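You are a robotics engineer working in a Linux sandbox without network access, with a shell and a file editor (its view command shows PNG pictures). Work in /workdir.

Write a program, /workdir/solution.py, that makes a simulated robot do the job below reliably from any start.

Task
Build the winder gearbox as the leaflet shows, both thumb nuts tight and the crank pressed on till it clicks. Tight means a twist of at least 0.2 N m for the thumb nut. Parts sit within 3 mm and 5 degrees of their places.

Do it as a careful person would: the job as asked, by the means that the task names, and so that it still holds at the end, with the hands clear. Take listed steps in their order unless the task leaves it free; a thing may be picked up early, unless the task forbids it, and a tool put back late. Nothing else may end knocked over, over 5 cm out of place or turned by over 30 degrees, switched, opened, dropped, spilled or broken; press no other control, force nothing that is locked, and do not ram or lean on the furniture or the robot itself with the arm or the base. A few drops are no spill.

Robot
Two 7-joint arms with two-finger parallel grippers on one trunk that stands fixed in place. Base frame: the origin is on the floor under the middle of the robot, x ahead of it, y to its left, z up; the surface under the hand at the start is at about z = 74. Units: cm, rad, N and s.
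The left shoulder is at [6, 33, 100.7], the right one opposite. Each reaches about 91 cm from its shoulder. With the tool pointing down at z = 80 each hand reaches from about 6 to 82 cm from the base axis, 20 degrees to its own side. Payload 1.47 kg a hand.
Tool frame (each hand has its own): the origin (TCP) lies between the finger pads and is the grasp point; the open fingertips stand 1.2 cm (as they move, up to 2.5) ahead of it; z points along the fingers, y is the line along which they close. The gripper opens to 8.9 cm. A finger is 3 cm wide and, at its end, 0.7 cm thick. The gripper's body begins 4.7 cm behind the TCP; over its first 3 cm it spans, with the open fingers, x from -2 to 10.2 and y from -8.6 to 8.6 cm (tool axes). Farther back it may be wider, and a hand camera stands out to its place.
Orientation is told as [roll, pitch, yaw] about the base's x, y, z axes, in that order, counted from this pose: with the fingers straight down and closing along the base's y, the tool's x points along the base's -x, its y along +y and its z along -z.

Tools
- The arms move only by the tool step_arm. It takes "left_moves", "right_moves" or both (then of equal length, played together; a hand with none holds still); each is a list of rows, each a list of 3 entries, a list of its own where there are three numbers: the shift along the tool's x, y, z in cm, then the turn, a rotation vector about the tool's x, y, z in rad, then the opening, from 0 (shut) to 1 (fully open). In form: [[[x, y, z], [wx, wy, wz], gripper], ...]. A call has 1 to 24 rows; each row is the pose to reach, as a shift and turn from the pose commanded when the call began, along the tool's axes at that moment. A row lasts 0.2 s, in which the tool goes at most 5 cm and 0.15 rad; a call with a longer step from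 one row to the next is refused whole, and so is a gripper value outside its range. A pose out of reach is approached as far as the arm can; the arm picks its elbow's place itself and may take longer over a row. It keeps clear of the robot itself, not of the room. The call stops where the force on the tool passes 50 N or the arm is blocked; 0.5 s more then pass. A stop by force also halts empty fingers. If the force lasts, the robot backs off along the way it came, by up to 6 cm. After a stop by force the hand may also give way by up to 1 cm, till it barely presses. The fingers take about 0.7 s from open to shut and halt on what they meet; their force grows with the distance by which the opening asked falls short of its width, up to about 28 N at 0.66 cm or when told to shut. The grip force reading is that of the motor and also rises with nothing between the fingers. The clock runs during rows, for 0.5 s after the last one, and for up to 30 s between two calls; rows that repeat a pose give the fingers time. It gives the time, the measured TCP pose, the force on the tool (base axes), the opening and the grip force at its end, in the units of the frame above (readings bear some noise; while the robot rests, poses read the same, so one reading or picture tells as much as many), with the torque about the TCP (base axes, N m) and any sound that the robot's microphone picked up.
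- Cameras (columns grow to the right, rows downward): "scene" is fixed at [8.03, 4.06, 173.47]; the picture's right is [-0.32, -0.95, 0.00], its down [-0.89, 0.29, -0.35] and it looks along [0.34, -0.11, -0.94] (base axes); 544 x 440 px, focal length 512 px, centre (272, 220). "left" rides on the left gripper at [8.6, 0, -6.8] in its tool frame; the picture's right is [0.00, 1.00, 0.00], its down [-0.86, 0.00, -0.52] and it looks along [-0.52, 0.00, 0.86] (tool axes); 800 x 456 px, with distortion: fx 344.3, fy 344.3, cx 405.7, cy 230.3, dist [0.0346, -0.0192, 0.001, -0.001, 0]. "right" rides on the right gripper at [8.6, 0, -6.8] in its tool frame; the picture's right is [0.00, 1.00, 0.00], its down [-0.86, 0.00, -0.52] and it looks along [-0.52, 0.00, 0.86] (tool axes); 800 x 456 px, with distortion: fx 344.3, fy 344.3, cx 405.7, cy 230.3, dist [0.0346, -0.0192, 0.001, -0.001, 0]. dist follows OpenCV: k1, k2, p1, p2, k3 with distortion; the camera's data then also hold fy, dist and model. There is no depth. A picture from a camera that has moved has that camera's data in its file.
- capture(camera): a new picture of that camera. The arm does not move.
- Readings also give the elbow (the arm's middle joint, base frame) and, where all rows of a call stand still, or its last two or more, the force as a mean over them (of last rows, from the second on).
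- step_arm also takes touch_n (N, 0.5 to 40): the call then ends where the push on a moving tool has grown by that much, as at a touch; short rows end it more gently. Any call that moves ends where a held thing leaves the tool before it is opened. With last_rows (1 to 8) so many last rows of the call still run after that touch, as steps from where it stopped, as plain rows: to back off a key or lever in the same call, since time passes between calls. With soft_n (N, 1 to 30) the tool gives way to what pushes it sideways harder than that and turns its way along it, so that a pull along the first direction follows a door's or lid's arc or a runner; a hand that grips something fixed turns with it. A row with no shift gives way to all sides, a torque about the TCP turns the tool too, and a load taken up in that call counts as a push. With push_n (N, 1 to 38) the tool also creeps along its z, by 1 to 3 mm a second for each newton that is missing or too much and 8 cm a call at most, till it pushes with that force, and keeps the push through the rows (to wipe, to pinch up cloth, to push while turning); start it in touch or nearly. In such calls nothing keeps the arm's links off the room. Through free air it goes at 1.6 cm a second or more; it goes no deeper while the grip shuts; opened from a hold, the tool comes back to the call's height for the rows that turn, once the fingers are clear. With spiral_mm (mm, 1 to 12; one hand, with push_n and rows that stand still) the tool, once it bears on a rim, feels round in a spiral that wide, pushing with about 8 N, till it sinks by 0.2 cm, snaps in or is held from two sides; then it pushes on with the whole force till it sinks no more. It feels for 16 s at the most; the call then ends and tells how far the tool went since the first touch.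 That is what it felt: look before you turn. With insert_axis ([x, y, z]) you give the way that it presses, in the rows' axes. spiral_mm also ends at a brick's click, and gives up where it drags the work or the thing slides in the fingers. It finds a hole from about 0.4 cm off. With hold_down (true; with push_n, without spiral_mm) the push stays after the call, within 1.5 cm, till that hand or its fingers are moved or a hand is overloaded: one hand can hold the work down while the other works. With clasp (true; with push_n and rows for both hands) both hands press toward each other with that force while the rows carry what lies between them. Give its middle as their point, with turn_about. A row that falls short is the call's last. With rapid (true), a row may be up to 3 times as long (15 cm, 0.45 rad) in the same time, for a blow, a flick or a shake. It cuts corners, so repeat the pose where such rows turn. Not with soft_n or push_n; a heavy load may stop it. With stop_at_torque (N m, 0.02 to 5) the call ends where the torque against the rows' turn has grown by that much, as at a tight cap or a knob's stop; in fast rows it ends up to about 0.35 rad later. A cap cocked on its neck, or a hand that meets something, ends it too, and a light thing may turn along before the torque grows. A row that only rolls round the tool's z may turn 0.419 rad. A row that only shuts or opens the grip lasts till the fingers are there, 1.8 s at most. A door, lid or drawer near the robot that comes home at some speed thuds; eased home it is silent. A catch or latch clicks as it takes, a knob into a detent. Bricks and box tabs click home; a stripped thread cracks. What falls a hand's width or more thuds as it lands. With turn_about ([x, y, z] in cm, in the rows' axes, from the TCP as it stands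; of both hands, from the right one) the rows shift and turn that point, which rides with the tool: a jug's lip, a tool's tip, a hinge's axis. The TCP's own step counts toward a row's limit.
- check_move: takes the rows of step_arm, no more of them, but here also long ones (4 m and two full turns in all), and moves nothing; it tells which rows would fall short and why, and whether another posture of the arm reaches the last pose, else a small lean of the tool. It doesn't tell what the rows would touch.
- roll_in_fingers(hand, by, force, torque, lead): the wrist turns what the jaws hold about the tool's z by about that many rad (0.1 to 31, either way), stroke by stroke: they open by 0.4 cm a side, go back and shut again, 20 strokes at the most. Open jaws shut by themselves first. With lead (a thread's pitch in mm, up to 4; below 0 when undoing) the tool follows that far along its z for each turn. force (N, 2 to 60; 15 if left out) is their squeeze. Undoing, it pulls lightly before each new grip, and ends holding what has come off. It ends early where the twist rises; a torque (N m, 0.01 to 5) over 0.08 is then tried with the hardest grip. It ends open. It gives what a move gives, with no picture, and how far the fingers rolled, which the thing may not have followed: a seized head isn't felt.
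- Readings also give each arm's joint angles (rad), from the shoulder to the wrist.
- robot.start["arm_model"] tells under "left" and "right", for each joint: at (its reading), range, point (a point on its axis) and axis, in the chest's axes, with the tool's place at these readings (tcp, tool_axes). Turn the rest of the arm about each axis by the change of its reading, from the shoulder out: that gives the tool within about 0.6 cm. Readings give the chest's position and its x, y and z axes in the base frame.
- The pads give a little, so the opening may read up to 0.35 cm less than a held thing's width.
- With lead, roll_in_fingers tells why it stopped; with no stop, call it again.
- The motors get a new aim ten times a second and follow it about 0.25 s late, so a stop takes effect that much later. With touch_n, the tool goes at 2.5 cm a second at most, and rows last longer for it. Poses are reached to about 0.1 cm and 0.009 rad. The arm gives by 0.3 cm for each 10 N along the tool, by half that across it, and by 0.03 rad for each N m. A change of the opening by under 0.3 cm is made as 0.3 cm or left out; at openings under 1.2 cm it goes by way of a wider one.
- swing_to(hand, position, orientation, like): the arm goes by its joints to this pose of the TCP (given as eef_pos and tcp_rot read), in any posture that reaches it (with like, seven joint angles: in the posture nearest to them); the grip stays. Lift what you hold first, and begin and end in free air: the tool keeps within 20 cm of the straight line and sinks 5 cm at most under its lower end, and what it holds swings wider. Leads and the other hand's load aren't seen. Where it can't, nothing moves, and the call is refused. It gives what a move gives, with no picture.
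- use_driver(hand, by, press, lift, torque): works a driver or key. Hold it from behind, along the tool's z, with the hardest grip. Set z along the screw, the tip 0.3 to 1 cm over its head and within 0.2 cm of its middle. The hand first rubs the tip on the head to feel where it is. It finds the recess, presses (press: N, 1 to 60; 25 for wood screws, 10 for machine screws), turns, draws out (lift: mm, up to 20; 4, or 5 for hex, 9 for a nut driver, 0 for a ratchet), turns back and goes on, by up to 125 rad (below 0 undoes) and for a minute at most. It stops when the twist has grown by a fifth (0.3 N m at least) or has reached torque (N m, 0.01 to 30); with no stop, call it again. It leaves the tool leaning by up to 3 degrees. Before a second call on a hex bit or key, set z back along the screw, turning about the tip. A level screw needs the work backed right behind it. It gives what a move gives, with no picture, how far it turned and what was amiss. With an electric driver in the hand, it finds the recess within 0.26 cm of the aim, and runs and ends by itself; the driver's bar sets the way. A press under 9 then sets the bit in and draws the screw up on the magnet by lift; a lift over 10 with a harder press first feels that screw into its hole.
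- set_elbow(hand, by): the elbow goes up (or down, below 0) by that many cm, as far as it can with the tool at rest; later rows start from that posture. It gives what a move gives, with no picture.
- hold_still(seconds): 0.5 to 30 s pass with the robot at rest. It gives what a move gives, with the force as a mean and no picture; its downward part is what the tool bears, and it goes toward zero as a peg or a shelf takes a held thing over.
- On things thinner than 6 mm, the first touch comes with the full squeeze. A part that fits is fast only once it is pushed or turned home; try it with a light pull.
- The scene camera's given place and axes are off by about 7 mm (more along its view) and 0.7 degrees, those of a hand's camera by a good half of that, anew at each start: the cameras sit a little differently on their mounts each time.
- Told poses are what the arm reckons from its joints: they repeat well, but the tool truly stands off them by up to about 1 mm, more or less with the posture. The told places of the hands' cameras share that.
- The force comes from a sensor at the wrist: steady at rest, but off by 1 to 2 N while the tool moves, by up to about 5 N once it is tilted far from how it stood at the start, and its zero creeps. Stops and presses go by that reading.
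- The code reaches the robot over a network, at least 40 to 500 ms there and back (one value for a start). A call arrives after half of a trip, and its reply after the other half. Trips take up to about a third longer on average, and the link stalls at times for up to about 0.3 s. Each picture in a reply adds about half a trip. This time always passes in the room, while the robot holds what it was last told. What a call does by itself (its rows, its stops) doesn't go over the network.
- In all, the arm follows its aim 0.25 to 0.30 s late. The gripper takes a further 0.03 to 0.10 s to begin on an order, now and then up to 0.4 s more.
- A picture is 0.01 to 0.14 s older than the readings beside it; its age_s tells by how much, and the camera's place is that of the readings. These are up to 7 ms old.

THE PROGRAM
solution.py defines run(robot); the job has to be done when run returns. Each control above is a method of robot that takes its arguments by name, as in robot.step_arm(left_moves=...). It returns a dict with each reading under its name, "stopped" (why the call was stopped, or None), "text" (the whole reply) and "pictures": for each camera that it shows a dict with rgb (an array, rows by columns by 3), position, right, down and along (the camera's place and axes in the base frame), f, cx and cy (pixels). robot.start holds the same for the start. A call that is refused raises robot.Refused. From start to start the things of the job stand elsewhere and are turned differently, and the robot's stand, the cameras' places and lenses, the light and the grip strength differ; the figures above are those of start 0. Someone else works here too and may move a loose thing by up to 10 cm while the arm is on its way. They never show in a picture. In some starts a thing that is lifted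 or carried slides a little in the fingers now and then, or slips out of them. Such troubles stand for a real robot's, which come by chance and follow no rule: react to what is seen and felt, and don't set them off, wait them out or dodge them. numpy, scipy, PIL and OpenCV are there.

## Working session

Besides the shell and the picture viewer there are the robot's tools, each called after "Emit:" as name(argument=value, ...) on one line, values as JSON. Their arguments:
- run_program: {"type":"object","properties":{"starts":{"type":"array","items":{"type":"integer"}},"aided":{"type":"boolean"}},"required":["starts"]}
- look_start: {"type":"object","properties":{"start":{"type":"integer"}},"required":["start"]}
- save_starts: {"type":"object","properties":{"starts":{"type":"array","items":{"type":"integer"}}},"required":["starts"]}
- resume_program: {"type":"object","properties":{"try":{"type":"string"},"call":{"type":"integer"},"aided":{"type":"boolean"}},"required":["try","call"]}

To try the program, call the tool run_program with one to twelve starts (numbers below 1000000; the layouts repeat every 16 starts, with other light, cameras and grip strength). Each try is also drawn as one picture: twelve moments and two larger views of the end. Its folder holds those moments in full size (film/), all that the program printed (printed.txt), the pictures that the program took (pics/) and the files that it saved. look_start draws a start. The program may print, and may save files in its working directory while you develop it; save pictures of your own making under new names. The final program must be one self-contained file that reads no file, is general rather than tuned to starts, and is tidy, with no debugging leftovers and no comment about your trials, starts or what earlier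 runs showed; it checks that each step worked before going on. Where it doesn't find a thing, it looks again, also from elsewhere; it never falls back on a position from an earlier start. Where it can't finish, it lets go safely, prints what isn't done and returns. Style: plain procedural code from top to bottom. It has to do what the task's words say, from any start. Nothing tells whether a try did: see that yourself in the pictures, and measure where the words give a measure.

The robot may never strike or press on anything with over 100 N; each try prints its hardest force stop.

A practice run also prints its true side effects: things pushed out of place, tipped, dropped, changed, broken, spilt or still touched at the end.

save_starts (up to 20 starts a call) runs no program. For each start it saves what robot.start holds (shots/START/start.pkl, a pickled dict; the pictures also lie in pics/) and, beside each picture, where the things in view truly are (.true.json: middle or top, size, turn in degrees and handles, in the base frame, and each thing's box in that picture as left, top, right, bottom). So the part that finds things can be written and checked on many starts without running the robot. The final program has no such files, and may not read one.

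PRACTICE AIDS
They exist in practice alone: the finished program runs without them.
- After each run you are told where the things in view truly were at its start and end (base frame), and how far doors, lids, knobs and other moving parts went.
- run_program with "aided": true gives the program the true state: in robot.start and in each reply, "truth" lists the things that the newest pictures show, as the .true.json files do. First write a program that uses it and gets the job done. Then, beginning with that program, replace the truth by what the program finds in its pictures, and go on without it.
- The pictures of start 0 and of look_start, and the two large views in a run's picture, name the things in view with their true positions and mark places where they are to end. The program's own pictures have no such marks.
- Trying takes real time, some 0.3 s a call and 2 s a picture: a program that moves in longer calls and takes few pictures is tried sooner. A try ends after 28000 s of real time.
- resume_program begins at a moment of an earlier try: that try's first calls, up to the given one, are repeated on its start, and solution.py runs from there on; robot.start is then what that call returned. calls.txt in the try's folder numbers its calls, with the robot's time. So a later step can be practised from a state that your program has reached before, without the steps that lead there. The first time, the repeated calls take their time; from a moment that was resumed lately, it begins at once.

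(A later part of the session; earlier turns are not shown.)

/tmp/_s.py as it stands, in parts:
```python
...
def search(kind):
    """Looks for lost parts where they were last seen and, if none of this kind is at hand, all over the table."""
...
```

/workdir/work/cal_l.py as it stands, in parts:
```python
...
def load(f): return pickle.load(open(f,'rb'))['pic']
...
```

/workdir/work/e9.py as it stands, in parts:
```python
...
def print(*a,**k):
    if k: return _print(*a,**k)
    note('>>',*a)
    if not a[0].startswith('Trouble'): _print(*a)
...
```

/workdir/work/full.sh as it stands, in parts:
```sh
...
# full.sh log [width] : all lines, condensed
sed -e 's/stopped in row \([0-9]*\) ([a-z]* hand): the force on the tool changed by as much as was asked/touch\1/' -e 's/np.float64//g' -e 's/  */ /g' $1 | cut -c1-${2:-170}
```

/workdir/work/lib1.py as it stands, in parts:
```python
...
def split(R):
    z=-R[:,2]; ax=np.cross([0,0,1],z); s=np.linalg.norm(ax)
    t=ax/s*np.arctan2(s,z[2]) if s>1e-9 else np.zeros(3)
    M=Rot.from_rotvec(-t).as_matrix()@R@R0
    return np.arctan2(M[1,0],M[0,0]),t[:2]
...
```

```bash
cd /workdir && grep -E "^  #45[0-2] " runs/042_start423/log.txt | cut -c1-700; sed -n '449,454p' runs/042_start423/calls.txt | cut -c1-400; echo; grep -h " roll " runs/04[12]_*/log.txt | sed -e "s/{'by.*}//; s/ q \[.*//" | cut -c1-330
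```

```text
  #450 807s roll r [68.5, -20.17, 83.73] [0.014, 0.0, 0.197] F [0.2, 0.1, 0.0] Mz 0.0 w 4.1 {'by': 31, 'force': 15, 'torque': 0.3, 'lead': np.float64(1.25)}  fingers rolled: 17.628 | strokes: 7 q [ 0.599  0.787 -0.569  1.4    0.461  1.087  2.89 ]
  #451 867s roll r [68.21, -20.11, 83.65] [0.011, 0.009, -0.304] F [0.1, -0.1, -0.1] Mz 0.0 w 4.1 {'by': 31, 'force': 15, 'torque': 0.3, 'lead': np.float64(1.25)}  fingers rolled: 8.186 | strokes: 7 q [ 0.963  1.489 -1.681  1.34   1.524  1.705  3.063]
  #452 868s step r [68.19, -20.0, 84.21] [0.009, 0.008, -0.295] F [0.0, 0.0, 0.0] Mz -0.01 w 4.1    q [ 0.963  1.478 -1.684  1.333  1.515  1.712  3.06 ]
449 745.1 s step_arm
450 806.9 s roll_in_fingers
451 867.2 s roll_in_fingers
452 868.1 s step_arm
453 869.1 s step_arm
454 869.9 s step_arm

  #418 768s roll r [68.45, -15.19, 83.93] [-0.004, 0.002, 0.373] F [-0.2, -0.8, 0.0] Mz 0.02 w 4.12   fingers rolled: 17.453 | strokes: 7
  #419 820s roll r [68.43, -15.17, 83.89] [0.007, 0.0, 2.922] F [-0.5, -0.5, -0.1] Mz 0.03 w 4.12  the twist at the wrist rose to the torque asked for fingers rolled: 6.318 | strokes: 6
  #465 951s roll l [68.54, 1.2, 83.88] [0.005, 0.0, -0.152] F [0.4, 0.6, 0.0] Mz 0.0 w 4.12   fingers rolled: 15.882 | strokes: 6
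  #466 997s roll l [68.59, 1.25, 83.83] [0.0, -0.005, 2.892] F [0.5, 0.3, 0.0] Mz 0.0 w 4.12  the twist at the wrist rose to the torque asked for fingers rolled: 6.946 | strokes: 5
  #470 859s roll r [68.62, -20.25, 83.86] [0.016, -0.004, 0.19] F [0.5, 0.5, 0.4] Mz 0.05 w 4.1   fingers rolled: 17.628 | strokes: 7
  #471 903s roll r [68.58, -20.23, 83.82] [-0.009, 0.0, 2.843] F [0.5, 0.6, 0.2] Mz 0.06 w 4.1  the twist at the wrist rose to the torque asked for fingers rolled: 5.376 | strokes: 5
  #532 1062s roll r [68.61, -3.87, 83.43] [0.007, -0.01, 0.545] F [0.5, 0.5, 0.7] Mz 0.06 w 4.1   fingers rolled: 18.85 | strokes: 7
  #533 1123s roll r [68.62, -3.76, 83.45] [0.0, -0.009, 0.71] F [0.6, 0.5, 0.9] Mz 0.06 w 4.1   fingers rolled: 15.533 | strokes: 6
  #543 1195s roll r [68.5, -3.78, 83.88] [0.005, -0.01, 0.705] F [0.8, 0.6, 0.9] Mz 0.05 w 4.1   fingers rolled: 15.708 | strokes: 6
  #544 1255s roll r [68.62, -3.71, 83.92] [-0.004, -0.012, 0.698] F [1.2, 0.8, 1.2] Mz 0.05 w 4.1   fingers rolled: 15.708 | strokes: 6
  #554 1327s roll r [68.52, -3.8, 84.02] [0.009, -0.016, 0.693] F [1.0, 1.0, 1.2] Mz 0.06 w 4.1   fingers rolled: 15.708 | strokes: 6
  #555 1387s roll r [68.58, -3.86, 84.11] [0.002, -0.016, 0.684] F [1.0, 0.9, 1.0] Mz 0.06 w 4.1   fingers rolled: 15.708 | strokes: 6
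  #584 1500s roll r [68.57, -3.86, 83.63] [-0.009, -0.001, 0.541] F [0.8, 0.8, 1.1] Mz 0.07 w 4.14   fingers rolled: 18.85 | strokes: 7
  #585 1560s roll r [68.54, -3.84, 83.8] [-0.011, 0.007, 0.703] F [0.5, 0.9, 1.1] Mz 0.07 w 4.1   fingers rolled: 15.533 | strokes: 6
  #595 1632s roll r [68.49, -3.8, 83.92] [0.009, -0.011, 0.691] F [0.4, 0.7, 1.2] Mz 0.06 w 4.14   fingers rolled: 15.708 | strokes: 6
  #596 1694s roll r [68.54, -3.78, 83.8] [0.012, -0.017, 0.686] F [0.7, 0.7, 1.2] Mz 0.05 w 4.14   fingers rolled: 15.708 | strokes: 6
  #606 1765s roll r [68.56, -3.71, 84.0] [-0.007, 0.003, 0.686] F [0.8, 0.6, 1.1] Mz 0.05 w 4.1   fingers rolled: 15.708 | strokes: 6
  #607 1826s roll r [68.44, -3.79, 83.99] [-0.004, 0.005, 0.67] F [0.7, 0.6, 1.0] Mz 0.04 w 4.1   fingers rolled: 15.708 | strokes: 6
  #636 1940s roll r [68.48, -3.77, 83.65] [0.005, -0.004, 0.541] F [0.8, 0.8, 1.3] Mz 0.04 w 4.1   fingers rolled: 18.85 | strokes: 7
  #637 2000s roll r [68.5, -3.75, 83.7] [0.007, -0.014, 0.71] F [0.8, 1.1, 1.0] Mz 0.04 w 4.1   fingers rolled: 15.533 | strokes: 6
  #647 2071s roll r [68.5, -3.78, 83.98] [-0.005, 0.009, 0.696] F [0.8, 1.1, 1.0] Mz 0.04 w 4.1   fingers rolled: 15.708 | strokes: 6
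  #648 2132s roll r [68.5, -3.69, 84.13] [-0.009, 0.007, 0.698] F [0.8, 1.1, 1.0] Mz 0.04 w 4.1   fingers rolled: 15.708 | strokes: 6
  #658 2204s roll r [68.52, -3.68, 83.83] [-0.004, 0.007, 0.695] F [0.9, 1.2, 1.1] Mz 0.04 w 4.1   fingers rolled: 15.708 | strokes: 6
  #659 2265s roll r [68.43, -3.75, 83.97] [-0.005, -0.009, 0.682] F [0.9, 1.3, 1.2] Mz 0.04 w 4.1   fingers rolled: 15.708 | strokes: 6
  #750 2505s roll r [68.55, -3.66, 83.88] [0.003, 0.004, 0.542] F [0.6, 1.8, 1.1] Mz 0.05 w 4.1   fingers rolled: 18.85 | strokes: 7
  #751 2540s roll r [68.52, -3.66, 83.8] [0.005, -0.012, 3.11] F [0.6, 1.6, 1.2] Mz 0.05 w 4.1  the twist at the wrist rose to the torque asked for fingers rolled: 4.608 | strokes: 4
  #367 717s roll l [48.58, -15.19, 83.9] [0.012, -0.005, -0.864] F [-0.6, -0.2, 0.5] Mz -0.01 w 4.13   fingers rolled: 18.675 | strokes: 7
  #368 761s roll l [48.6, -15.21, 83.87] [-0.007, 0.007, 1.887] F [-0.4, -0.1, 0.6] Mz -0.01 w 4.13  the twist at the wrist rose to the torque asked for fingers rolled: 4.032 | strokes: 5
  #430 930s roll r [48.61, 1.28, 83.74] [0.004, 0.0, 0.53] F [0.2, 0.3, -0.7] Mz 0.02 w 4.13   fingers rolled: 18.85 | strokes: 7
  #431 988s roll r [48.6, 1.24, 83.69] [0.0, -0.005, 2.616] F [0.0, 0.4, -0.5] Mz 0.02 w 4.16  the twist at the wrist rose to the torque asked for fingers rolled: 7.226 | strokes: 7
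  #369 687s roll r [58.52, -20.35, 83.88] [0.016, -0.009, 0.021] F [1.4, -0.6, 0.2] Mz 0.0 w 4.17   fingers rolled: 17.802 | strokes: 7
  #370 730s roll r [58.49, -20.34, 83.77] [-0.003, -0.009, 1.721] F [1.2, -0.5, -0.1] Mz 0.0 w 4.11  the twist at the wrist rose to the torque asked for fingers rolled: 4.957 | strokes: 5
  #398 837s roll r [58.59, -3.88, 84.02] [0.007, 0.007, 0.358] F [1.7, -0.5, -0.2] Mz -0.01 w 4.11   fingers rolled: 19.024 | strokes: 7
  #399 872s roll r [58.61, -3.89, 84.0] [0.005, -0.016, 2.508] F [1.3, -0.3, 0.1] Mz -0.01 w 4.11  the twist at the wrist rose to the torque asked for fingers rolled: 3.927 | strokes: 4
  #404 805s roll r [58.42, -25.22, 83.98] [0.0, 0.001, 0.021] F [0.0, -0.5, 0.1] Mz 0.01 w 4.16   fingers rolled: 17.802 | strokes: 7
  #405 849s roll r [58.46, -25.11, 83.84] [0.002, 0.002, 1.557] F [0.2, -0.6, 0.1] Mz 0.02 w 4.12  the twist at the wrist rose to the torque asked for fingers rolled: 4.957 | strokes: 5
  #433 964s roll r [58.49, -8.85, 83.94] [0.014, 0.005, 0.188] F [0.3, -0.7, 0.1] Mz 0.03 w 4.12   fingers rolled: 19.199 | strokes: 7
  #434 1006s roll r [58.48, -8.86, 83.93] [-0.012, 0.002, -2.698] F [0.2, -0.6, 0.3] Mz 0.02 w 4.12  the twist at the wrist rose to the torque asked for fingers rolled: 3.438 | strokes: 5
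  #368 668s roll r [58.51, -15.2, 83.88] [-0.007, -0.012, 0.19] F [0.2, -0.1, 0.1] Mz 0.0 w 4.13   fingers rolled: 17.628 | strokes: 7
  #369 711s roll r [58.44, -15.22, 83.82] [0.009, 0.012, 3.068] F [-0.4, -0.3, 0.4] Mz 0.0 w 4.13  the twist at the wrist rose to the torque asked for fingers rolled: 4.957 | strokes: 5
  #414 842s roll r [58.53, 1.15, 84.0] [0.003, -0.002, 0.537] F [-0.1, -0.3, 0.0] Mz -0.01 w 4.13   fingers rolled: 18.85 | strokes: 7
  #415 886s roll r [58.55, 1.15, 83.95] [-0.002, 0.0, -3.034] F [-0.4, 0.1, -0.3] Mz 0.0 w 4.13  the twist at the wrist rose to the torque asked for fingers rolled: 3.875 | strokes: 5
  #375 689s roll r [53.29, -25.22, 83.89] [0.0, -0.003, -0.164] F [-0.1, 0.4, -0.5] Mz -0.01 w 4.11   fingers rolled: 17.977 | strokes: 7
  #376 733s roll r [53.24, -25.24, 83.77] [0.003, -0.007, 1.92] F [0.0, 0.7, -0.6] Mz -0.01 w 4.11  the twist at the wrist rose to the torque asked for fingers rolled: 4.939 | strokes: 5
  #404 843s roll r [53.45, -8.87, 83.68] [-0.007, -0.005, 0.183] F [-0.1, 0.0, -0.1] Mz 0.0 w 4.11   fingers rolled: 19.199 | strokes: 7
  #405 878s roll r [53.53, -8.87, 83.67] [0.011, 0.008, -2.873] F [0.0, 0.4, 0.2] Mz -0.01 w 4.11  the twist at the wrist rose to the torque asked for fingers rolled: 3.63 | strokes: 4
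  #332 617s roll r [48.41, -15.3, 83.94] [0.009, 0.002, 0.185] F [0.4, -0.2, -0.1] Mz 0.01 w 4.16   fingers rolled: 17.628 | strokes: 7
  #333 661s roll r [48.39, -15.29, 83.91] [0.002, -0.007, 2.561] F [0.2, 0.1, -0.4] Mz 0.01 w 4.12  the twist at the wrist rose to the torque asked for fingers rolled: 4.957 | strokes: 5
  #361 770s roll r [48.54, 1.21, 83.97] [-0.007, -0.009, 0.523] F [0.0, -0.2, -0.7] Mz 0.0 w 4.16   fingers rolled: 18.85 | strokes: 7
  #362 812s roll r [48.46, 1.15, 83.98] [0.007, -0.002, -1.834] F [0.1, -0.3, -0.5] Mz -0.01 w 4.12  the twist at the wrist rose to the torque asked for fingers rolled: 4.049 | strokes: 5
  #453 984s roll r [68.53, -15.29, 83.92] [0.002, -0.005, 0.374] F [-0.1, -0.4, 0.6] Mz -0.01 w 4.12   fingers rolled: 17.453 | strokes: 7
  #454 1029s roll r [68.48, -15.26, 83.85] [0.003, 0.005, 2.936] F [-0.2, -0.2, 0.5] Mz -0.01 w 4.12  the twist at the wrist rose to the torque asked for fingers rolled: 5.376 | strokes: 5
  #547 1265s roll l [68.56, 1.28, 84.13] [-0.011, -0.003, -0.16] F [2.1, 0.7, -0.8] Mz 0.0 w 4.12   fingers rolled: 15.882 | strokes: 6
  #548 1310s roll l [68.46, 1.28, 84.05] [0.005, 0.014, 2.908] F [1.8, 0.6, -1.0] Mz 0.0 w 4.12  the twist at the wrist rose to the torque asked for fingers rolled: 6.929 | strokes: 5
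  #450 807s roll r [68.5, -20.17, 83.73] [0.014, 0.0, 0.197] F [0.2, 0.1, 0.0] Mz 0.0 w 4.1   fingers rolled: 17.628 | strokes: 7
  #451 867s roll r [68.21, -20.11, 83.65] [0.011, 0.009, -0.304] F [0.1, -0.1, -0.1] Mz 0.0 w 4.1   fingers rolled: 8.186 | strokes: 7
  #333 634s roll r [58.55, -15.24, 83.59] [0.007, -0.005, 0.197] F [0.2, 0.2, -0.2] Mz 0.0 w 4.12   fingers rolled: 17.628 | strokes: 7
  #334 678s roll r [58.61, -15.26, 83.45] [-0.012, 0.003, -2.957] F [0.3, 0.3, -0.1] Mz 0.01 w 4.15  the twist at the wrist rose to the torque asked for fingers rolled: 6.318 | strokes: 5
  #379 816s roll r [58.6, 1.2, 83.74] [0.007, 0.0, 0.538] F [0.2, 0.1, 0.1] Mz 0.01 w 4.15   fingers rolled: 18.85 | strokes: 7
  #380 895s roll r [58.58, 1.22, 83.7] [-0.004, 0.007, -2.283] F [0.1, 0.0, -0.1] Mz 0.01 w 4.15   fingers rolled: 8.151 | strokes: 9
  #390 934s roll r [58.55, 1.21, 83.89] [0.007, 0.0, 2.356] F [-0.1, 0.1, -0.2] Mz 0.02 w 4.15  the twist at the wrist rose to the torque asked for fingers rolled: 4.712 | strokes: 4
  #393 792s roll l [53.63, -15.26, 83.91] [0.013, 0.005, -0.677] F [1.2, -1.1, -0.3] Mz 0.02 w 4.11   fingers rolled: 18.5 | strokes: 7
  #394 836s roll l [53.65, -15.23, 83.88] [-0.009, -0.014, 1.873] F [1.6, -1.2, -0.3] Mz 0.02 w 4.11  the twist at the wrist rose to the torque asked for fingers rolled: 4.032 | strokes: 5
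  #441 981s roll r [53.68, 1.04, 83.99] [0.005, -0.009, 0.539] F [-0.7, 0.6, 0.9] Mz -0.01 w 4.16   fingers rolled: 18.85 | strokes: 7
  #442 1025s roll r [53.65, 1.08, 83.99] [-0.005, 0.009, -2.705] F [-0.3, 0.2, 1.0] Mz -0.01 w 4.16  the twist at the wrist rose to the torque asked for fingers rolled: 4.014 | strokes: 5
  #378 684s roll r [53.63, -15.21, 83.69] [0.009, 0.007, 0.298] F [0.3, -0.4, 0.7] Mz 0.01 w 4.12   fingers rolled: 17.628 | strokes: 7
  #379 728s roll r [53.53, -15.16, 83.69] [0.002, -0.007, 2.016] F [0.7, -0.8, 0.5] Mz 0.01 w 4.12  the twist at the wrist rose to the torque asked for fingers rolled: 5.044 | strokes: 5
  #406 832s roll r [53.6, 1.19, 83.46] [0.014, -0.009, 0.541] F [1.0, -0.4, 0.1] Mz 0.03 w 4.12   fingers rolled: 18.85 | strokes: 7
  #407 868s roll r [53.57, 1.13, 83.46] [-0.007, -0.007, 2.534] F [1.0, -0.1, 0.1] Mz 0.01 w 4.16  the twist at the wrist rose to the torque asked for fingers rolled: 4.084 | strokes: 4
```

```bash
cd /workdir && sed -n '/CHECKPOINT 12/,/CHECKPOINT 14/p' runs/042_start327/log.txt | grep -vE "^     fit|  view|   at |candidates" | sed -e "s/ q \[.*//; s/{'by.*}//; s/the force on the tool changed by as much as was asked//" | cut -c1-200 | head -110
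```

```text
CHECKPOINT 12 call 449
PICK thumb nut [ 72.201 -34.075  74.   ] [ 0. -0.  1.] 0.0 right fit (0, 0, 0.3) 2.9 1.57 [0. 0. 0.]
  #450 762s step r [68.67, -8.33, 86.87] [0.0, 0.0, 1.568] F [0.5, 0.3, 0.2] Mz 0.05 w 4.03   
  #451 763s swin r [72.18, -34.14, 87.73] [-0.002, -0.002, 1.568] F [0.5, 0.4, 0.4] Mz 0.05 w 4.07   
  #453 765s step r [72.26, -34.05, 79.13] [0.0, 0.0, 1.568] F [0.5, 0.4, 0.2] Mz 0.05 w 4.03   
  #455 766s step r [72.26, -34.12, 78.25] [-0.002, 0.0, 1.568] F [0.6, 0.3, 0.2] Mz 0.04 w 4.07   
  #456 768s step r [72.28, -34.08, 76.8] [-0.002, 0.0, 1.568] F [0.5, 0.4, 0.3] Mz 0.05 w 4.03 {'touch_n': 3.5}  
  #457 769s step r [72.28, -34.09, 76.82] [-0.002, 0.0, 1.568] F [0.6, 0.4, 0.5] Mz 0.05 w 2.74   
  #458 771s step r [72.25, -34.09, 85.36] [-0.002, 0.0, 1.568] F [0.8, 0.1, 0.2] Mz 0.04 w 2.74   
FIT thumb nut [8.26 0.   6.9 ] right
  #459 773s swin r [67.8, -26.64, 86.59] [0.003, 0.005, 3.133] F [0.6, 0.3, -0.3] Mz 0.05 w 2.74   
  #460 776s swin r [61.65, -20.18, 87.21] [0.002, -0.002, -1.573] F [0.7, 0.3, -0.2] Mz 0.04 w 2.74   
   held was [-0.002  0.     2.807] [ 0.  0. -1.] -1.572 tool-aim [ 0.086 -0.063  0.03 ]
   held now [ 0.015 -0.009  2.807] [ 0.  0. -1.] -1.572
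   base moves [ 0.022 -0.052] -0.0011
  #462 778s step r [68.62, -20.27, 87.18] [0.002, -0.002, -1.574] F [0.8, 0.4, 0.2] Mz 0.05 w 2.74   
  #463 780s step r [68.66, -20.26, 84.65] [0.002, -0.002, -1.574] F [0.5, 0.5, -0.1] Mz 0.05 w 2.74 {'touch_n': 4}  
   goal [ 68.639 -20.238  83.707]
  #464 782s step r [68.66, -20.18, 84.19] [0.002, -0.003, -1.574] F [1.3, 0.9, -1.9] Mz 0.07 w 2.74 {'touch_n': 2.5} stopped in row 8 (right hand):  
  #465 787s step r [68.66, -20.18, 84.19] [0.002, -0.002, -1.574] F [0.9, 1.4, 1.0] Mz 0.05 w 2.74 {'push_n': 3}  
  #466 793s step r [68.68, -20.15, 84.12] [-0.002, -0.002, 2.12] F [-0.6, 2.8, 3.7] Mz 0.06 w 2.74 {'push_n': 4}  
  #467 795s step r [68.68, -20.14, 84.11] [0.0, -0.002, 2.12] F [0.4, 0.5, 0.1] Mz 0.04 w 4.03   
  #468 796s step r [68.73, -20.22, 83.93] [0.0, -0.002, 2.12] F [0.6, 0.5, 0.2] Mz 0.04 w 4.03   
  #469 796s step r [68.66, -20.31, 84.17] [0.0, -0.002, 2.12] F [0.7, 0.6, 0.1] Mz 0.05 w 4.03 {'touch_n': 4}  
  #470 859s roll r [68.62, -20.25, 83.86] [0.016, -0.004, 0.19] F [0.5, 0.5, 0.4] Mz 0.05 w 4.1   fingers rolled: 17.628 | strokes: 7
  #471 903s roll r [68.58, -20.23, 83.82] [-0.009, 0.0, 2.843] F [0.5, 0.6, 0.2] Mz 0.06 w 4.1  the twist at the wrist rose to the torque asked for fingers rolled: 5.376 | strokes: 5
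  #472 904s step r [68.52, -20.24, 85.71] [-0.009, -0.002, 2.843] F [0.6, 0.5, 0.3] Mz 0.06 w 4.1   
  #473 905s step r [68.54, -20.23, 85.8] [-0.009, 0.0, 2.843] F [0.7, 0.5, 0.3] Mz 0.05 w 1.22   
  #474 906s step r [68.67, -20.24, 85.8] [0.003, 0.002, 2.843] F [0.8, 0.6, 0.4] Mz 0.05 w 1.22   
  #475 907s step r [68.7, -20.22, 85.29] [0.003, 0.002, 2.843] F [0.7, 0.5, 0.5] Mz 0.06 w 1.22 {'touch_n': 4}  
  #476 910s step r [68.64, -20.21, 84.64] [0.003, 0.002, 2.843] F [0.6, 0.5, 0.7] Mz 0.05 w 1.22 {'touch_n': 3} stopped in row 9 (right hand):  
   TOP off 0.04
  #477 911s step r [68.65, -20.22, 86.89] [0.003, 0.003, 2.843] F [0.5, 0.3, -0.1] Mz 0.05 w 1.22   
CHECKPOINT 13 call 477
PICK thumb nut [ 72.18  -47.246  74.   ] [-0. -0.  1.] 0.0 right put down (0, 0, 0.3) 16.1 -2.09 [-0.13   0.075  0.   ]
  #478 913s step r [68.65, -20.21, 86.85] [0.003, 0.002, 2.843] F [0.6, 0.5, 0.3] Mz 0.05 w 3.99   
  #479 916s swin r [73.05, -45.85, 87.74] [0.002, -0.148, -2.096] F [0.6, 0.7, 0.5] Mz 0.05 w 3.99   
  #481 918s step r [72.43, -46.89, 79.48] [0.002, -0.149, -2.098] F [0.4, 0.7, 0.2] Mz 0.04 w 3.99   
  #483 920s step r [72.33, -47.01, 78.39] [0.001, -0.148, -2.096] F [0.5, 0.7, 0.4] Mz 0.05 w 3.99   
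  #484 923s step r [72.16, -47.19, 76.81] [0.001, -0.148, -2.096] F [0.6, 0.7, 0.4] Mz 0.04 w 3.99 {'touch_n': 3.5}  
  #485 924s step r [72.22, -47.25, 76.83] [0.002, -0.148, -2.098] F [0.5, 0.5, 0.8] Mz 0.05 w 2.74   
  #486 926s step r [72.16, -47.22, 85.36] [0.002, -0.148, -2.096] F [0.5, 0.7, -0.2] Mz 0.04 w 2.74   
PUT DOWN
  #487 929s swin r [47.11, -1.5, 87.72] [0.004, -0.15, -1.572] F [0.5, 0.7, -0.1] Mz 0.03 w 2.74   
  #488 931s step r [47.01, -2.96, 79.89] [0.006, -0.15, -1.572] F [0.5, 0.7, 0.0] Mz 0.03 w 2.74   
   held was [0.448 0.    2.8  ] [-0.148 -0.    -0.989] 1.05 tool-aim [0.043 0.024 0.059]
   held now [ 0.487 -0.015  2.8  ] [-0.148  0.006 -0.989] 1.05
  #490 932s step r [46.95, -3.05, 78.87] [0.004, -0.15, -1.572] F [0.5, 0.8, 0.0] Mz 0.03 w 2.74   
  #491 934s step r [47.0, -3.03, 77.34] [0.004, -0.15, -1.572] F [0.5, 0.7, 0.2] Mz 0.03 w 2.74 {'touch_n': 3}  
  #492 937s step r [47.04, -3.03, 76.84] [0.006, -0.15, -1.572] F [0.6, 0.6, 0.6] Mz 0.03 w 2.74 {'touch_n': 2} stopped in row 11 (right hand):  
  #493 938s step r [47.04, -3.04, 76.84] [0.006, -0.15, -1.572] F [0.6, 0.6, 0.5] Mz 0.04 w 4.03   
  #494 939s step r [47.03, -2.69, 79.31] [0.006, -0.15, -1.572] F [0.5, 0.7, 0.3] Mz 0.03 w 4.03   
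  #495 941s step r [46.9, -1.43, 87.73] [0.006, -0.15, -1.572] F [0.3, 0.5, 0.6] Mz 0.02 w 4.03   
PICK thumb nut [47. -3. 74.] [0. 0. 1.] 0.524 right fit (0, 0, 0.3) 2.4 -1.05 [0. 0. 0.]
  #496 942s step r [46.94, -1.44, 87.72] [0.004, -0.15, -1.572] F [0.4, 0.5, 0.4] Mz 0.04 w 4.03   
  #497 944s swin r [47.0, -3.0, 87.79] [-0.002, -0.005, -1.047] F [0.6, 0.7, 0.5] Mz 0.05 w 4.03   
  #499 946s step r [47.1, -2.99, 79.23] [-0.003, -0.005, -1.049] F [0.6, 0.7, 0.4] Mz 0.06 w 4.03   
  #501 947s step r [47.09, -3.03, 78.24] [-0.003, -0.005, -1.049] F [0.5, 0.6, 0.4] Mz 0.05 w 4.03   
  #502 949s step r [47.11, -3.03, 76.88] [-0.002, -0.005, -1.049] F [0.6, 0.6, 0.3] Mz 0.05 w 4.03 {'touch_n': 3.5}  
  #503 950s step r [47.09, -3.03, 76.85] [-0.003, 0.004, -1.049] F [0.7, 0.4, 0.5] Mz 0.06 w 2.74   
  #504 952s step r [47.09, -3.07, 85.37] [-0.003, 0.004, -1.049] F [0.7, 0.6, 0.5] Mz 0.05 w 0.0  stopped in row 5 (right hand): the held thing left the tool 
>> Trouble: the thumb nut has slipped out of the fingers.
  #505 953s step r [47.05, -3.1, 86.8] [-0.003, 0.004, -1.049] F [0.4, 0.2, 0.6] Mz 0.05 w 0.0   
SEARCH ['thumb nut']
  #506 955s swin r [47.1, -3.02, 93.1] [0.001, 0.002, -1.574] F [0.6, 0.5, 0.4] Mz 0.05 w 0.0   
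  #508 957s swin r [35.24, -11.72, 93.28] [-0.424, 0.513, 3.025] F [1.1, 0.6, 0.6] Mz 0.08 w 0.0   
  #510 961s swin r [47.12, -3.07, 93.08] [-0.002, -0.002, 1.574] F [0.5, 0.6, 0.5] Mz 0.05 w 0.0   
PICK thumb nut [52.722  0.548 74.   ] [-0. -0.  1.] 0.0 right fit (0, 0, 0.3) 4.7 2.09 [0. 0. 0.]
  #512 963s step r [47.08, -3.07, 93.07] [-0.002, -0.002, 1.567] F [0.7, 0.7, 0.4] Mz 0.05 w 3.99   
  #513 965s swin r [52.74, 0.6, 87.8] [-0.002, 0.0, 2.094] F [0.9, 0.7, 0.6] Mz 0.05 w 3.99   
  #515 966s step r [52.69, 0.55, 79.23] [0.0, 0.002, 2.094] F [0.6, 0.6, 0.6] Mz 0.06 w 3.99   
  #517 968s step r [52.7, 0.57, 78.23] [0.0, 0.002, 2.094] F [0.7, 0.5, 0.6] Mz 0.05 w 3.99   
  #518 970s step r [52.72, 0.62, 76.81] [0.0, 0.002, 2.094] F [0.6, 0.5, 0.5] Mz 0.05 w 3.99 {'touch_n': 3.5}  
  #519 970s step r [52.72, 0.62, 76.84] [0.0, 0.002, 2.094] F [0.5, 0.5, 0.9] Mz 0.06 w 2.74   
  #520 972s step r [52.68, 0.5, 85.3] [0.002, 0.001, 2.095] F [0.3, 0.4, -0.1] Mz 0.04 w 2.74   
FIT thumb nut [-8.26  0.    6.9 ] right
  #521 976s swin r [57.37, -1.17, 86.38] [0.005, -0.002, -2.094] F [0.4, 0.6, 0.1] Mz 0.05 w 2.74   
  #522 979s swin r [61.72, -3.67, 87.24] [0.0, 0.0, -0.007] F [0.5, 0.5, 0.0] Mz 0.05 w 2.74   
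   held was [0.02  0.    2.817] [ 0.001  0.    -1.   ] -1.047 tool-aim [ 0.095 -0.07   0.016]
   held now [ 0.057 -0.001  2.817] [ 0.001 -0.    -1.   ] -1.047
   base moves [-0.012 -0.026] 0.0061
  #524 981s step r [68.7, -3.69, 87.21] [0.0, 0.0, -0.007] F [0.4, 0.5, 0.0] Mz 0.05 w 2.74   
  #525 983s step r [68.66, -3.69, 84.73] [0.0, -0.001, -0.007] F [0.4, 0.4, 0.1] Mz 0.05 w 2.74 {'touch_n': 4}  
   goal [68.696 -3.729 83.717]
  #526 986s step r [68.69, -3.69, 84.35] [0.0, 0.0, -0.007] F [0.7, 0.5, 1.1] Mz 0.05 w 2.74 {'touch_n': 2.5} stopped in row 11 (right hand):  
  #527 991s step r [68.62, -3.8, 83.73] [0.0, 0.002, -0.009] F [-2.7, -1.4, 2.0] Mz 0.05 w 2.74 {'push_n': 3}  
  #528 996s step r [68.61, -3.77, 83.71] [0.003, 0.005, -2.597] F [-0.1, -0.5, 3.6] Mz 0.06 w 2.74 {'push_n': 4}  
  #529 998s step r [68.62, -3.77, 83.5] [-0.005, 0.003, -2.597] F [0.6, 0.5, 0.6] Mz 0.06 w 4.03   
  #530 998s step r [68.69, -3.71, 83.51] [-0.003, 0.002, -2.597] F [0.5, 0.6, 0.7] Mz 0.06 w 4.03   
  #531 999s step r [68.69, -3.7, 83.53] [-0.005, 0.003, -2.597] F [0.5, 0.5, 0.8] Mz 0.05 w 4.03 {'touch_n': 4}  
  #532 1062s roll r [68.61, -3.87, 83.43] [0.007, -0.01, 0.545] F [0.5, 0.5, 0.7] Mz 0.06 w 4.1   fingers rolled: 18.85 | strokes: 7
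  #533 1123s roll r [68.62, -3.76, 83.45] [0.0, -0.009, 0.71] F [0.6, 0.5, 0.9] Mz 0.06 w 4.1   fingers rolled: 15.533 | strokes: 6
  #534 1124s step r [68.56, -3.79, 85.79] [0.0, -0.009, 0.71] F [0.5, 0.4, 0.9] Mz 0.06 w 4.1   
  #535 1125s step r [68.55, -3.79, 85.78] [0.0, -0.009, 0.71] F [0.6, 0.6, 0.9] Mz 0.05 w 1.25   
  #536 1126s step r [68.66, -3.73, 85.77] [0.0, 0.0, 0.71] F [0.6, 0.5, 0.9] Mz 0.06 w 1.25   
  #537 1127s step r [68.63, -3.73, 85.29] [0.0, 0.0, 0.712] F [0.7, 0.6, 1.0] Mz 0.06 w 1.25 {'touch_n': 4}  
  #538 1130s step r [68.67, -3.72, 84.63] [0.0, 0.0, 0.71] F [0.5, 0.5, 1.9] Mz 0.05 w 1.25 {'touch_n': 3} stopped in row 10 (right hand):  
   TOP off 0.03
  #539 1130s step r [68.63, -3.74, 85.15] [0.0, 0.0, 0.71] F [0.5, 0.6, 0.9] Mz 0.05 w 1.25   
  #540 1132s step r [68.63, -3.73, 85.13] [0.0, 0.0, 0.71] F [0.5, 0.6, 0.8] Mz 0.05 w 4.03   
  #541 1132s step r [68.63, -3.73, 85.14] [0.0, 0.0, 0.71] F [0.5, 0.7, 0.8] Mz 0.06 w 4.03   
  #542 1134s step r [68.66, -3.77, 83.87] [0.0, 0.002, 0.71] F [0.7, 0.2, 0.9] Mz 0.06 w 4.03 {'touch_n': 4}  
  #543 1195s roll r [68.5, -3.78, 83.88] [0.005, -0.01, 0.705] F [0.8, 0.6, 0.9] Mz 0.05 w 4.1   fingers rolled: 15.708 | strokes: 6
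  #544 1255s roll r [68.62, -3.71, 83.92] [-0.004, -0.012, 0.698] F [1.2, 0.8, 1.2] Mz 0.05 w 4.1   fingers rolled: 15.708 | strokes: 6
  #545 1256s step r [68.69, -3.76, 85.85] [-0.003, -0.014, 0.698] F [1.0, 0.7, 1.3] Mz 0.05 w 4.1   
  #546 1258s step r [68.68, -3.77, 85.84] [-0.004, -0.012, 0.698] F [1.1, 0.6, 1.1] Mz 0.05 w 1.25   
  #547 1258s step r [68.71, -3.8, 85.76] [0.005, -0.001, 0.698] F [1.0, 1.0, 1.0] Mz 0.05 w 1.25   
  #548 1259s step r [68.71, -3.74, 85.25] [0.005, -0.001, 0.698] F [1.1, 0.7, 1.1] Mz 0.05 w 1.25 {'touch_n': 4}  
  #549 1262s step r [68.72, -3.79, 84.62] [0.005, -0.001, 0.698] F [1.0, 0.9, 2.1] Mz 0.06 w 1.25 {'touch_n': 3} stopped in row 10 (right hand):  
   TOP off 0.02
```

```bash
cd /workdir && python - <<'E'
import glob,re,pickle,numpy as np
s=pickle.load(open('runs/042_start423/ck_12.pkl','rb'))[0]
print(s['arms']['right']['range'].round(2)); print(s['arms']['left']['range'].round(2))
rows=[]
for f in sorted(glob.glob('runs/0[3-4]*/log.txt')):
    prev={}
    for l in open(f):
        m=re.match(r'\s+#(\d+) (\d+)s (\w+) (\w) (\[.*?\]) (\[.*?\]).* q \[(.*)\]',l)
        if not m: continue
        q=np.array(m.group(7).split(),float); h=m.group(4)
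        if m.group(3)=='roll':
            r=re.search(r'rolled: (\S+) \| strokes: (\d+)',l)
            rows.append((f[5:-8],m.group(1),h,prev[h][0],q,int(m.group(2))-prev[h][1],'rose' in l,r.group(1),r.group(2),eval(m.group(5))))
        prev[h]=(q,int(m.group(2)))
print(len(rows))
np.set_printoptions(precision=2,suppress=True,linewidth=200)
for r in rows:
    d=np.abs(r[4]-r[3])[:6].max()
    if d>0.45 or (not r[6] and float(r[7])<14): print(r[0],r[1],r[2],r[3],r[4],r[5],r[6],r[7],r[8])
print('typical')
for r in rows[-14:]: print(r[0],r[1],r[2],r[3],r[4],r[5],r[6],r[7],r[8])
E
```

```text
[[-3.05 -2.02 -3.05 -0.05 -3.05 -1.66 -3.05]
 [ 3.05  2.06  3.05  3.16  3.05  3.11  3.05]]
[[-3.05 -2.02 -3.05 -0.05 -3.05 -1.66 -3.05]
 [ 3.05  2.06  3.05  3.16  3.05  3.11  3.05]]
218
032_start32 340 l [ 0.33  0.87  0.77  1.38 -0.64  1.13 -2.81] [ 0.65  0.74  0.28  1.39 -0.22  1.03 -0.26] 43 True 4.049 5
032_start33 379 r [ 0.93  0.65 -0.53  1.61  0.38  1.    3.04] [ 0.41  0.59  0.11  1.61 -0.07  0.96  0.05] 43 True 3.84 5
032_start34 397 r [ 0.7   0.44 -0.61  1.95  0.35  0.86  3.02] [ 0.19  0.37 -0.05  1.96  0.04  0.82  0.21] 44 True 4.939 5
032_start35 390 r [ 0.81  0.49 -0.55  1.85  0.33  0.88  3.05] [ 0.36  0.43 -0.04  1.86  0.02  0.85  0.62] 44 True 5.393 5
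032_start35 436 r [ 0.94  0.71 -0.49  1.49  0.37  1.03  2.97] [ 0.39  0.67  0.26  1.49 -0.19  1.   -0.52] 44 True 3.875 5
032_start36 378 r [ 0.61  0.24 -0.46  2.16  0.15  0.78  1.07] [ 1.22  0.45 -1.11  2.16  0.56  0.85  3.06] 63 False 17.977 7
032_start36 379 r [ 1.22  0.45 -1.11  2.16  0.56  0.85  3.06] [ 0.35  0.21 -0.2   2.2   0.09  0.73 -1.65] 68 True 7.348 8
032_start36 409 r [ 1.25  0.53 -0.88  1.94  0.55  0.91  3.05] [ 0.83  0.39 -0.39  1.97  0.23  0.82  1.67] 36 True 4.346 4
032_start37 336 r [ 1.43  0.3  -1.05  2.25  0.38  0.77  3.06] [ 0.8   0.16 -0.42  2.26  0.12  0.73  0.53] 45 True 5.149 5
032_start37 365 r [ 1.16  0.45 -0.54  1.91  0.3   0.86  3.07] [ 0.61  0.4   0.07  1.9  -0.03  0.84  0.08] 33 True 4.049 4
032_start39 452 r [ 0.61  0.78 -0.58  1.4   0.46  1.09  2.9 ] [ 0.13  0.71  0.1   1.4  -0.06  1.04 -0.19] 70 True 8.186 8
032_start40 317 r [ 0.82  0.49 -0.56  1.85  0.32  0.88  3.06] [ 0.35  0.43 -0.02  1.86  0.01  0.85  0.49] 44 True 5.131 5
032_start40 346 r [ 0.94  0.71 -0.49  1.49  0.38  1.02  2.96] [ 0.48  0.66  0.12  1.5  -0.08  0.98  0.17] 43 True 3.857 5
032_start41 323 l [ 0.41  0.96  0.68  1.13 -0.57  1.22 -2.78] [ 0.76  0.85  0.06  1.15 -0.04  1.13  0.59] 45 True 4.049 5
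032_start41 371 r [ 1.02  0.56 -0.48  1.72  0.33  0.93  3.02] [ 0.56  0.52  0.07  1.71 -0.03  0.91  0.53] 44 True 4.049 5
032_start43 382 r [ 0.75  0.66 -0.57  1.61  0.42  1.    3.  ] [ 0.31  0.58 -0.02  1.62  0.02  0.95  0.52] 56 True 6.51 6
032_start43 410 r [ 0.84  0.88 -0.49  1.21  0.42  1.15  2.94] [ 0.4   0.83  0.21  1.22 -0.16  1.1  -0.42] 45 True 3.892 5
036_start44 409 r [ 0.75  0.66 -0.57  1.61  0.42  0.99  2.99] [0.3  0.56 0.   1.64 0.01 0.92 0.36] 44 True 4.957 5
036_start45 381 r [ 1.1   0.39 -0.89  2.11  0.44  0.83  3.06] [ 0.55  0.26 -0.3   2.13  0.13  0.76  0.52] 44 True 5.131 5
036_start45 409 r [ 1.12  0.53 -0.65  1.83  0.41  0.91  3.06] [ 0.53  0.44  0.02  1.84 -0.01  0.85 -0.04] 34 True 3.595 4
036_start46 341 r [ 1.2   0.45 -1.1   2.15  0.57  0.86  3.06] [ 0.69  0.26 -0.55  2.17  0.21  0.77  1.12] 44 True 4.922 5
036_start46 369 r [ 1.25  0.54 -0.87  1.94  0.53  0.91  3.06] [ 0.66  0.37 -0.2   1.96  0.1   0.81  0.21] 44 True 3.578 5
036_start48 356 l [ 0.33  0.87  0.77  1.37 -0.63  1.14 -2.82] [ 0.8   0.71  0.07  1.4  -0.06  1.02  0.8 ] 43 True 4.049 5
036_start51 424 r [ 0.93  0.72 -0.48  1.48  0.38  1.03  2.95] [ 0.36  0.68  0.28  1.49 -0.2   1.   -0.63] 43 True 3.84 5
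036_start54 447 r [ 0.62  0.81 -0.52  1.33  0.43  1.1   2.82] [ 0.29  0.75 -0.02  1.34  0.02  1.04  0.46] 44 True 5.376 5
036_start54 494 l [ 0.26  1.05  0.47  0.88 -0.43  1.28 -2.67] [ 0.46  1.02  0.02  0.87 -0.01  1.26  0.19] 46 True 7.365 5
036_start55 554 r [ 0.67  0.98 -0.46  1.02  0.41  1.23  2.85] [ 0.3   0.93  0.25  1.04 -0.21  1.18 -0.85] 43 True 4.171 5
036_start57 394 l [ 0.44  0.98  0.65  1.1  -0.58  1.24 -2.76] [ 0.78  0.86  0.03  1.15 -0.04  1.13  0.92] 76 True 7.365 9
036_start59 445 r [ 0.83  0.88 -0.48  1.2   0.41  1.15  2.93] [ 0.41  0.84  0.21  1.19 -0.16  1.12 -0.41] 44 True 4.084 5
036_start60 433 r [ 0.84  0.88 -0.49  1.2   0.42  1.15  2.94] [ 0.36  0.83  0.27  1.22 -0.22  1.11 -0.78] 43 True 3.892 5
036_start61 371 r [ 1.14  0.41 -0.93  2.11  0.45  0.84  3.06] [ 0.59  0.26 -0.35  2.13  0.14  0.76  2.37] 47 True 5.219 5
036_start61 399 r [ 1.1   0.52 -0.62  1.84  0.38  0.9   3.06] [ 0.57  0.44 -0.02  1.85  0.02  0.85  0.35] 34 True 3.805 4
037_start47 517 r [ 0.83  0.89 -0.49  1.17  0.41  1.17  2.94] [ 0.49  0.84  0.07  1.18 -0.06  1.13  0.23] 35 True 4.171 4
037_start49 393 r [ 0.92  0.5  -0.76  1.92  0.45  0.88  3.05] [ 0.36  0.38 -0.13  1.93  0.07  0.82  0.27] 44 True 4.922 5
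037_start49 422 r [ 0.93  0.63 -0.53  1.63  0.38  0.97  3.04] [ 0.41  0.57  0.11  1.64 -0.07  0.93  0.1 ] 45 True 4.765 5
037_start50 451 r [ 1.05  0.65 -0.76  1.71  0.52  1.    3.06] [ 0.56  0.51 -0.15  1.74  0.09  0.9   0.74] 47 True 3.526 5
037_start52 372 r [ 0.61  0.24 -0.46  2.16  0.15  0.78  1.07] [ 1.2   0.44 -1.1   2.15  0.55  0.85  3.06] 63 False 17.977 7
037_start52 373 r [ 1.2   0.44 -1.1   2.15  0.55  0.85  3.06] [ 0.55  0.23 -0.4   2.18  0.14  0.75  0.15] 43 True 4.939 5
037_start52 402 r [ 1.28  0.54 -0.9   1.95  0.53  0.9   3.06] [ 0.52  0.36 -0.04  1.96  0.    0.82 -0.79] 44 True 3.595 5
037_start53 377 r [ 1.21  0.47 -0.59  1.9   0.33  0.87  3.06] [ 0.71  0.39 -0.04  1.91  0.01  0.84  0.59] 34 True 4.259 4
037_start56 326 r [ 0.81  0.5  -0.56  1.84  0.34  0.89  3.05] [ 0.34  0.44 -0.02  1.85  0.01  0.86  0.49] 44 True 4.922 5
037_start56 354 l [ 0.02  0.73  0.69  1.55 -0.53  1.04 -2.8 ] [-0.31  1.33  1.52  1.48 -1.33  1.55 -3.06] 60 False 9.425 7
037_start58 380 r [ 1.01  0.58 -0.47  1.7   0.33  0.95  3.01] [ 0.36  0.55  0.32  1.69 -0.2   0.94 -0.73] 43 True 4.067 5
037_start62 335 r [ 1.2   0.45 -1.1   2.15  0.56  0.86  3.06] [ 0.56  0.23 -0.41  2.18  0.14  0.75  0.23] 45 True 4.468 5
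037_start62 363 r [ 1.27  0.53 -0.89  1.95  0.54  0.9   3.05] [ 0.8   0.38 -0.36  1.96  0.18  0.82  0.98] 42 True 3.56 5
037_start63 460 r [ 0.83  0.89 -0.49  1.19  0.42  1.16  2.93] [ 0.48  0.82  0.08  1.21 -0.06  1.11  0.2 ] 44 True 3.875 5
037_start71 534 r [ 0.6   0.79 -0.57  1.4   0.46  1.09  2.89] [ 0.23  0.71 -0.05  1.4   0.06  1.04  0.5 ] 44 True 5.219 5
037_start76 412 l [ 0.11  0.87  0.61  1.28 -0.51  1.14 -2.72] [ 0.42  0.77  0.13  1.32 -0.11  1.04 -0.13] 53 True 7.383 6
040_start327 432 r [ 0.59  0.79 -0.57  1.39  0.46  1.1   2.89] [ 0.25  0.71 -0.07  1.4   0.07  1.03  0.6 ] 45 True 5.184 5
041_start310 419 r [ 0.63  0.81 -0.53  1.33  0.41  1.11  2.83] [ 0.3   0.74 -0.02  1.34  0.01  1.06  0.49] 52 True 6.318 6
041_start310 466 l [ 0.26  1.06  0.47  0.86 -0.43  1.3  -2.67] [ 0.46  1.02  0.01  0.86 -0.01  1.27  0.22] 46 True 6.946 5
042_start327 471 r [ 0.6   0.79 -0.57  1.4   0.46  1.09  2.9 ] [ 0.23  0.7  -0.05  1.42  0.04  1.02  0.47] 44 True 5.376 5
042_start327 751 r [ 0.67  0.99 -0.46  0.98  0.41  1.25  2.87] [0.44 0.96 0.   0.97 0.   1.23 0.47] 35 True 4.608 4
042_start416 368 l [ 0.34  0.87  0.77  1.36 -0.63  1.15 -2.82] [ 0.65  0.73  0.28  1.39 -0.22  1.04 -0.28] 44 True 4.032 5
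042_start418 434 r [ 1.03  0.63 -0.72  1.72  0.5   0.99  3.06] [ 0.43  0.5   0.    1.75  0.01  0.89 -0.02] 42 True 3.438 5
042_start419 369 r [ 0.82  0.48 -0.55  1.86  0.31  0.87  3.07] [ 0.34  0.42 -0.01  1.87 -0.01  0.84  0.41] 43 True 4.957 5
042_start419 415 r [ 0.94  0.71 -0.48  1.48  0.37  1.04  2.97] [ 0.53  0.66  0.06  1.49 -0.04  1.    0.49] 44 True 3.875 5
042_start420 375 r [ 0.61  0.24 -0.46  2.17  0.14  0.77  1.08] [ 1.24  0.47 -1.13  2.15  0.56  0.86  3.06] 64 False 17.977 7
042_start420 376 r [ 1.24  0.47 -1.13  2.15  0.56  0.86  3.06] [ 0.72  0.26 -0.58  2.17  0.21  0.77  1.23] 44 True 4.939 5
042_start420 405 r [ 1.29  0.56 -0.91  1.94  0.55  0.91  3.06] [ 0.63  0.37 -0.17  1.96  0.07  0.81  0.16] 35 True 3.63 4
042_start421 333 r [ 1.42  0.31 -1.05  2.24  0.39  0.79  3.06] [ 0.84  0.17 -0.45  2.25  0.12  0.74  0.89] 44 True 4.957 5
042_start421 362 r [ 1.24  0.47 -0.62  1.9   0.35  0.87  3.06] [ 0.56  0.4   0.13  1.91 -0.08  0.84 -0.57] 42 True 4.049 5
042_start422 454 r [ 0.63  0.81 -0.53  1.33  0.42  1.1   2.82] [ 0.29  0.74 -0.02  1.35  0.01  1.05  0.48] 45 True 5.376 5
042_start422 548 l [ 0.24  1.04  0.49  0.89 -0.43  1.28 -2.67] [ 0.46  0.98  0.01  0.94 -0.01  1.21  0.24] 45 True 6.929 5
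042_start423 451 r [ 0.6   0.79 -0.57  1.4   0.46  1.09  2.89] [ 0.96  1.49 -1.68  1.34  1.52  1.71  3.06] 60 False 8.186 7
042_start424 334 r [ 0.82  0.5  -0.56  1.86  0.34  0.88  3.04] [ 0.28  0.43  0.05  1.86 -0.01  0.84  0.14] 44 True 6.318 5
042_start424 380 r [ 0.94  0.72 -0.49  1.47  0.38  1.04  2.96] [ 0.6   0.66 -0.03  1.49  0.03  0.99 -0.3 ] 79 False 8.151 9
042_start425 442 r [ 1.02  0.57 -0.48  1.71  0.32  0.93  3.02] [ 0.51  0.52  0.13  1.72 -0.07  0.9   0.23] 44 True 4.014 5
typical
042_start423 451 r [ 0.6   0.79 -0.57  1.4   0.46  1.09  2.89] [ 0.96  1.49 -1.68  1.34  1.52  1.71  3.06] 60 False 8.186 7
042_start424 333 r [ 0.84  0.51 -0.59  1.84  0.35  0.91  1.11] [ 0.82  0.5  -0.56  1.86  0.34  0.88  3.04] 62 False 17.628 7
042_start424 334 r [ 0.82  0.5  -0.56  1.86  0.34  0.88  3.04] [ 0.28  0.43  0.05  1.86 -0.01  0.84  0.14] 44 True 6.318 5
042_start424 379 r [ 0.94  0.73 -0.49  1.45  0.37  1.06 -0.18] [ 0.94  0.72 -0.49  1.47  0.38  1.04  2.96] 63 False 18.85 7
042_start424 380 r [ 0.94  0.72 -0.49  1.47  0.38  1.04  2.96] [ 0.6   0.66 -0.03  1.49  0.03  0.99 -0.3 ] 79 False 8.151 9
042_start424 390 r [ 0.6   0.66 -0.03  1.48  0.02  1.   -0.3 ] [ 0.75  0.68 -0.23  1.47  0.17  1.02  1.26] 29 True 4.712 4
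042_start425 393 l [ 0.56  0.91  0.41  1.11 -0.35  1.19 -0.07] [ 0.44  0.98  0.65  1.08 -0.58  1.25 -2.77] 62 False 18.5 7
042_start425 394 l [ 0.44  0.98  0.65  1.08 -0.58  1.25 -2.77] [ 0.67  0.89  0.23  1.1  -0.2   1.18 -0.38] 44 True 4.032 5
042_start425 441 r [ 1.06  0.58 -0.53  1.7   0.34  0.95 -0.14] [ 1.02  0.57 -0.48  1.71  0.32  0.93  3.02] 63 False 18.85 7
042_start425 442 r [ 1.02  0.57 -0.48  1.71  0.32  0.93  3.02] [ 0.51  0.52  0.13  1.72 -0.07  0.9   0.23] 44 True 4.014 5
042_start426 378 r [ 0.94  0.35 -0.62  2.05  0.28  0.82  1.17] [ 0.78  0.33 -0.45  2.05  0.21  0.81  3.05] 61 False 17.628 7
042_start426 379 r [ 0.78  0.33 -0.45  2.05  0.21  0.81  3.05] [ 0.48  0.3  -0.13  2.06  0.06  0.79  1.44] 44 True 5.044 5
042_start426 406 r [ 1.04  0.58 -0.5   1.7   0.33  0.95 -0.14] [ 1.01  0.58 -0.47  1.71  0.33  0.92  3.01] 62 False 18.85 7
042_start426 407 r [ 1.01  0.58 -0.47  1.71  0.33  0.92  3.01] [ 0.67  0.53 -0.06  1.72  0.05  0.89  1.19] 36 True 4.084 4
```

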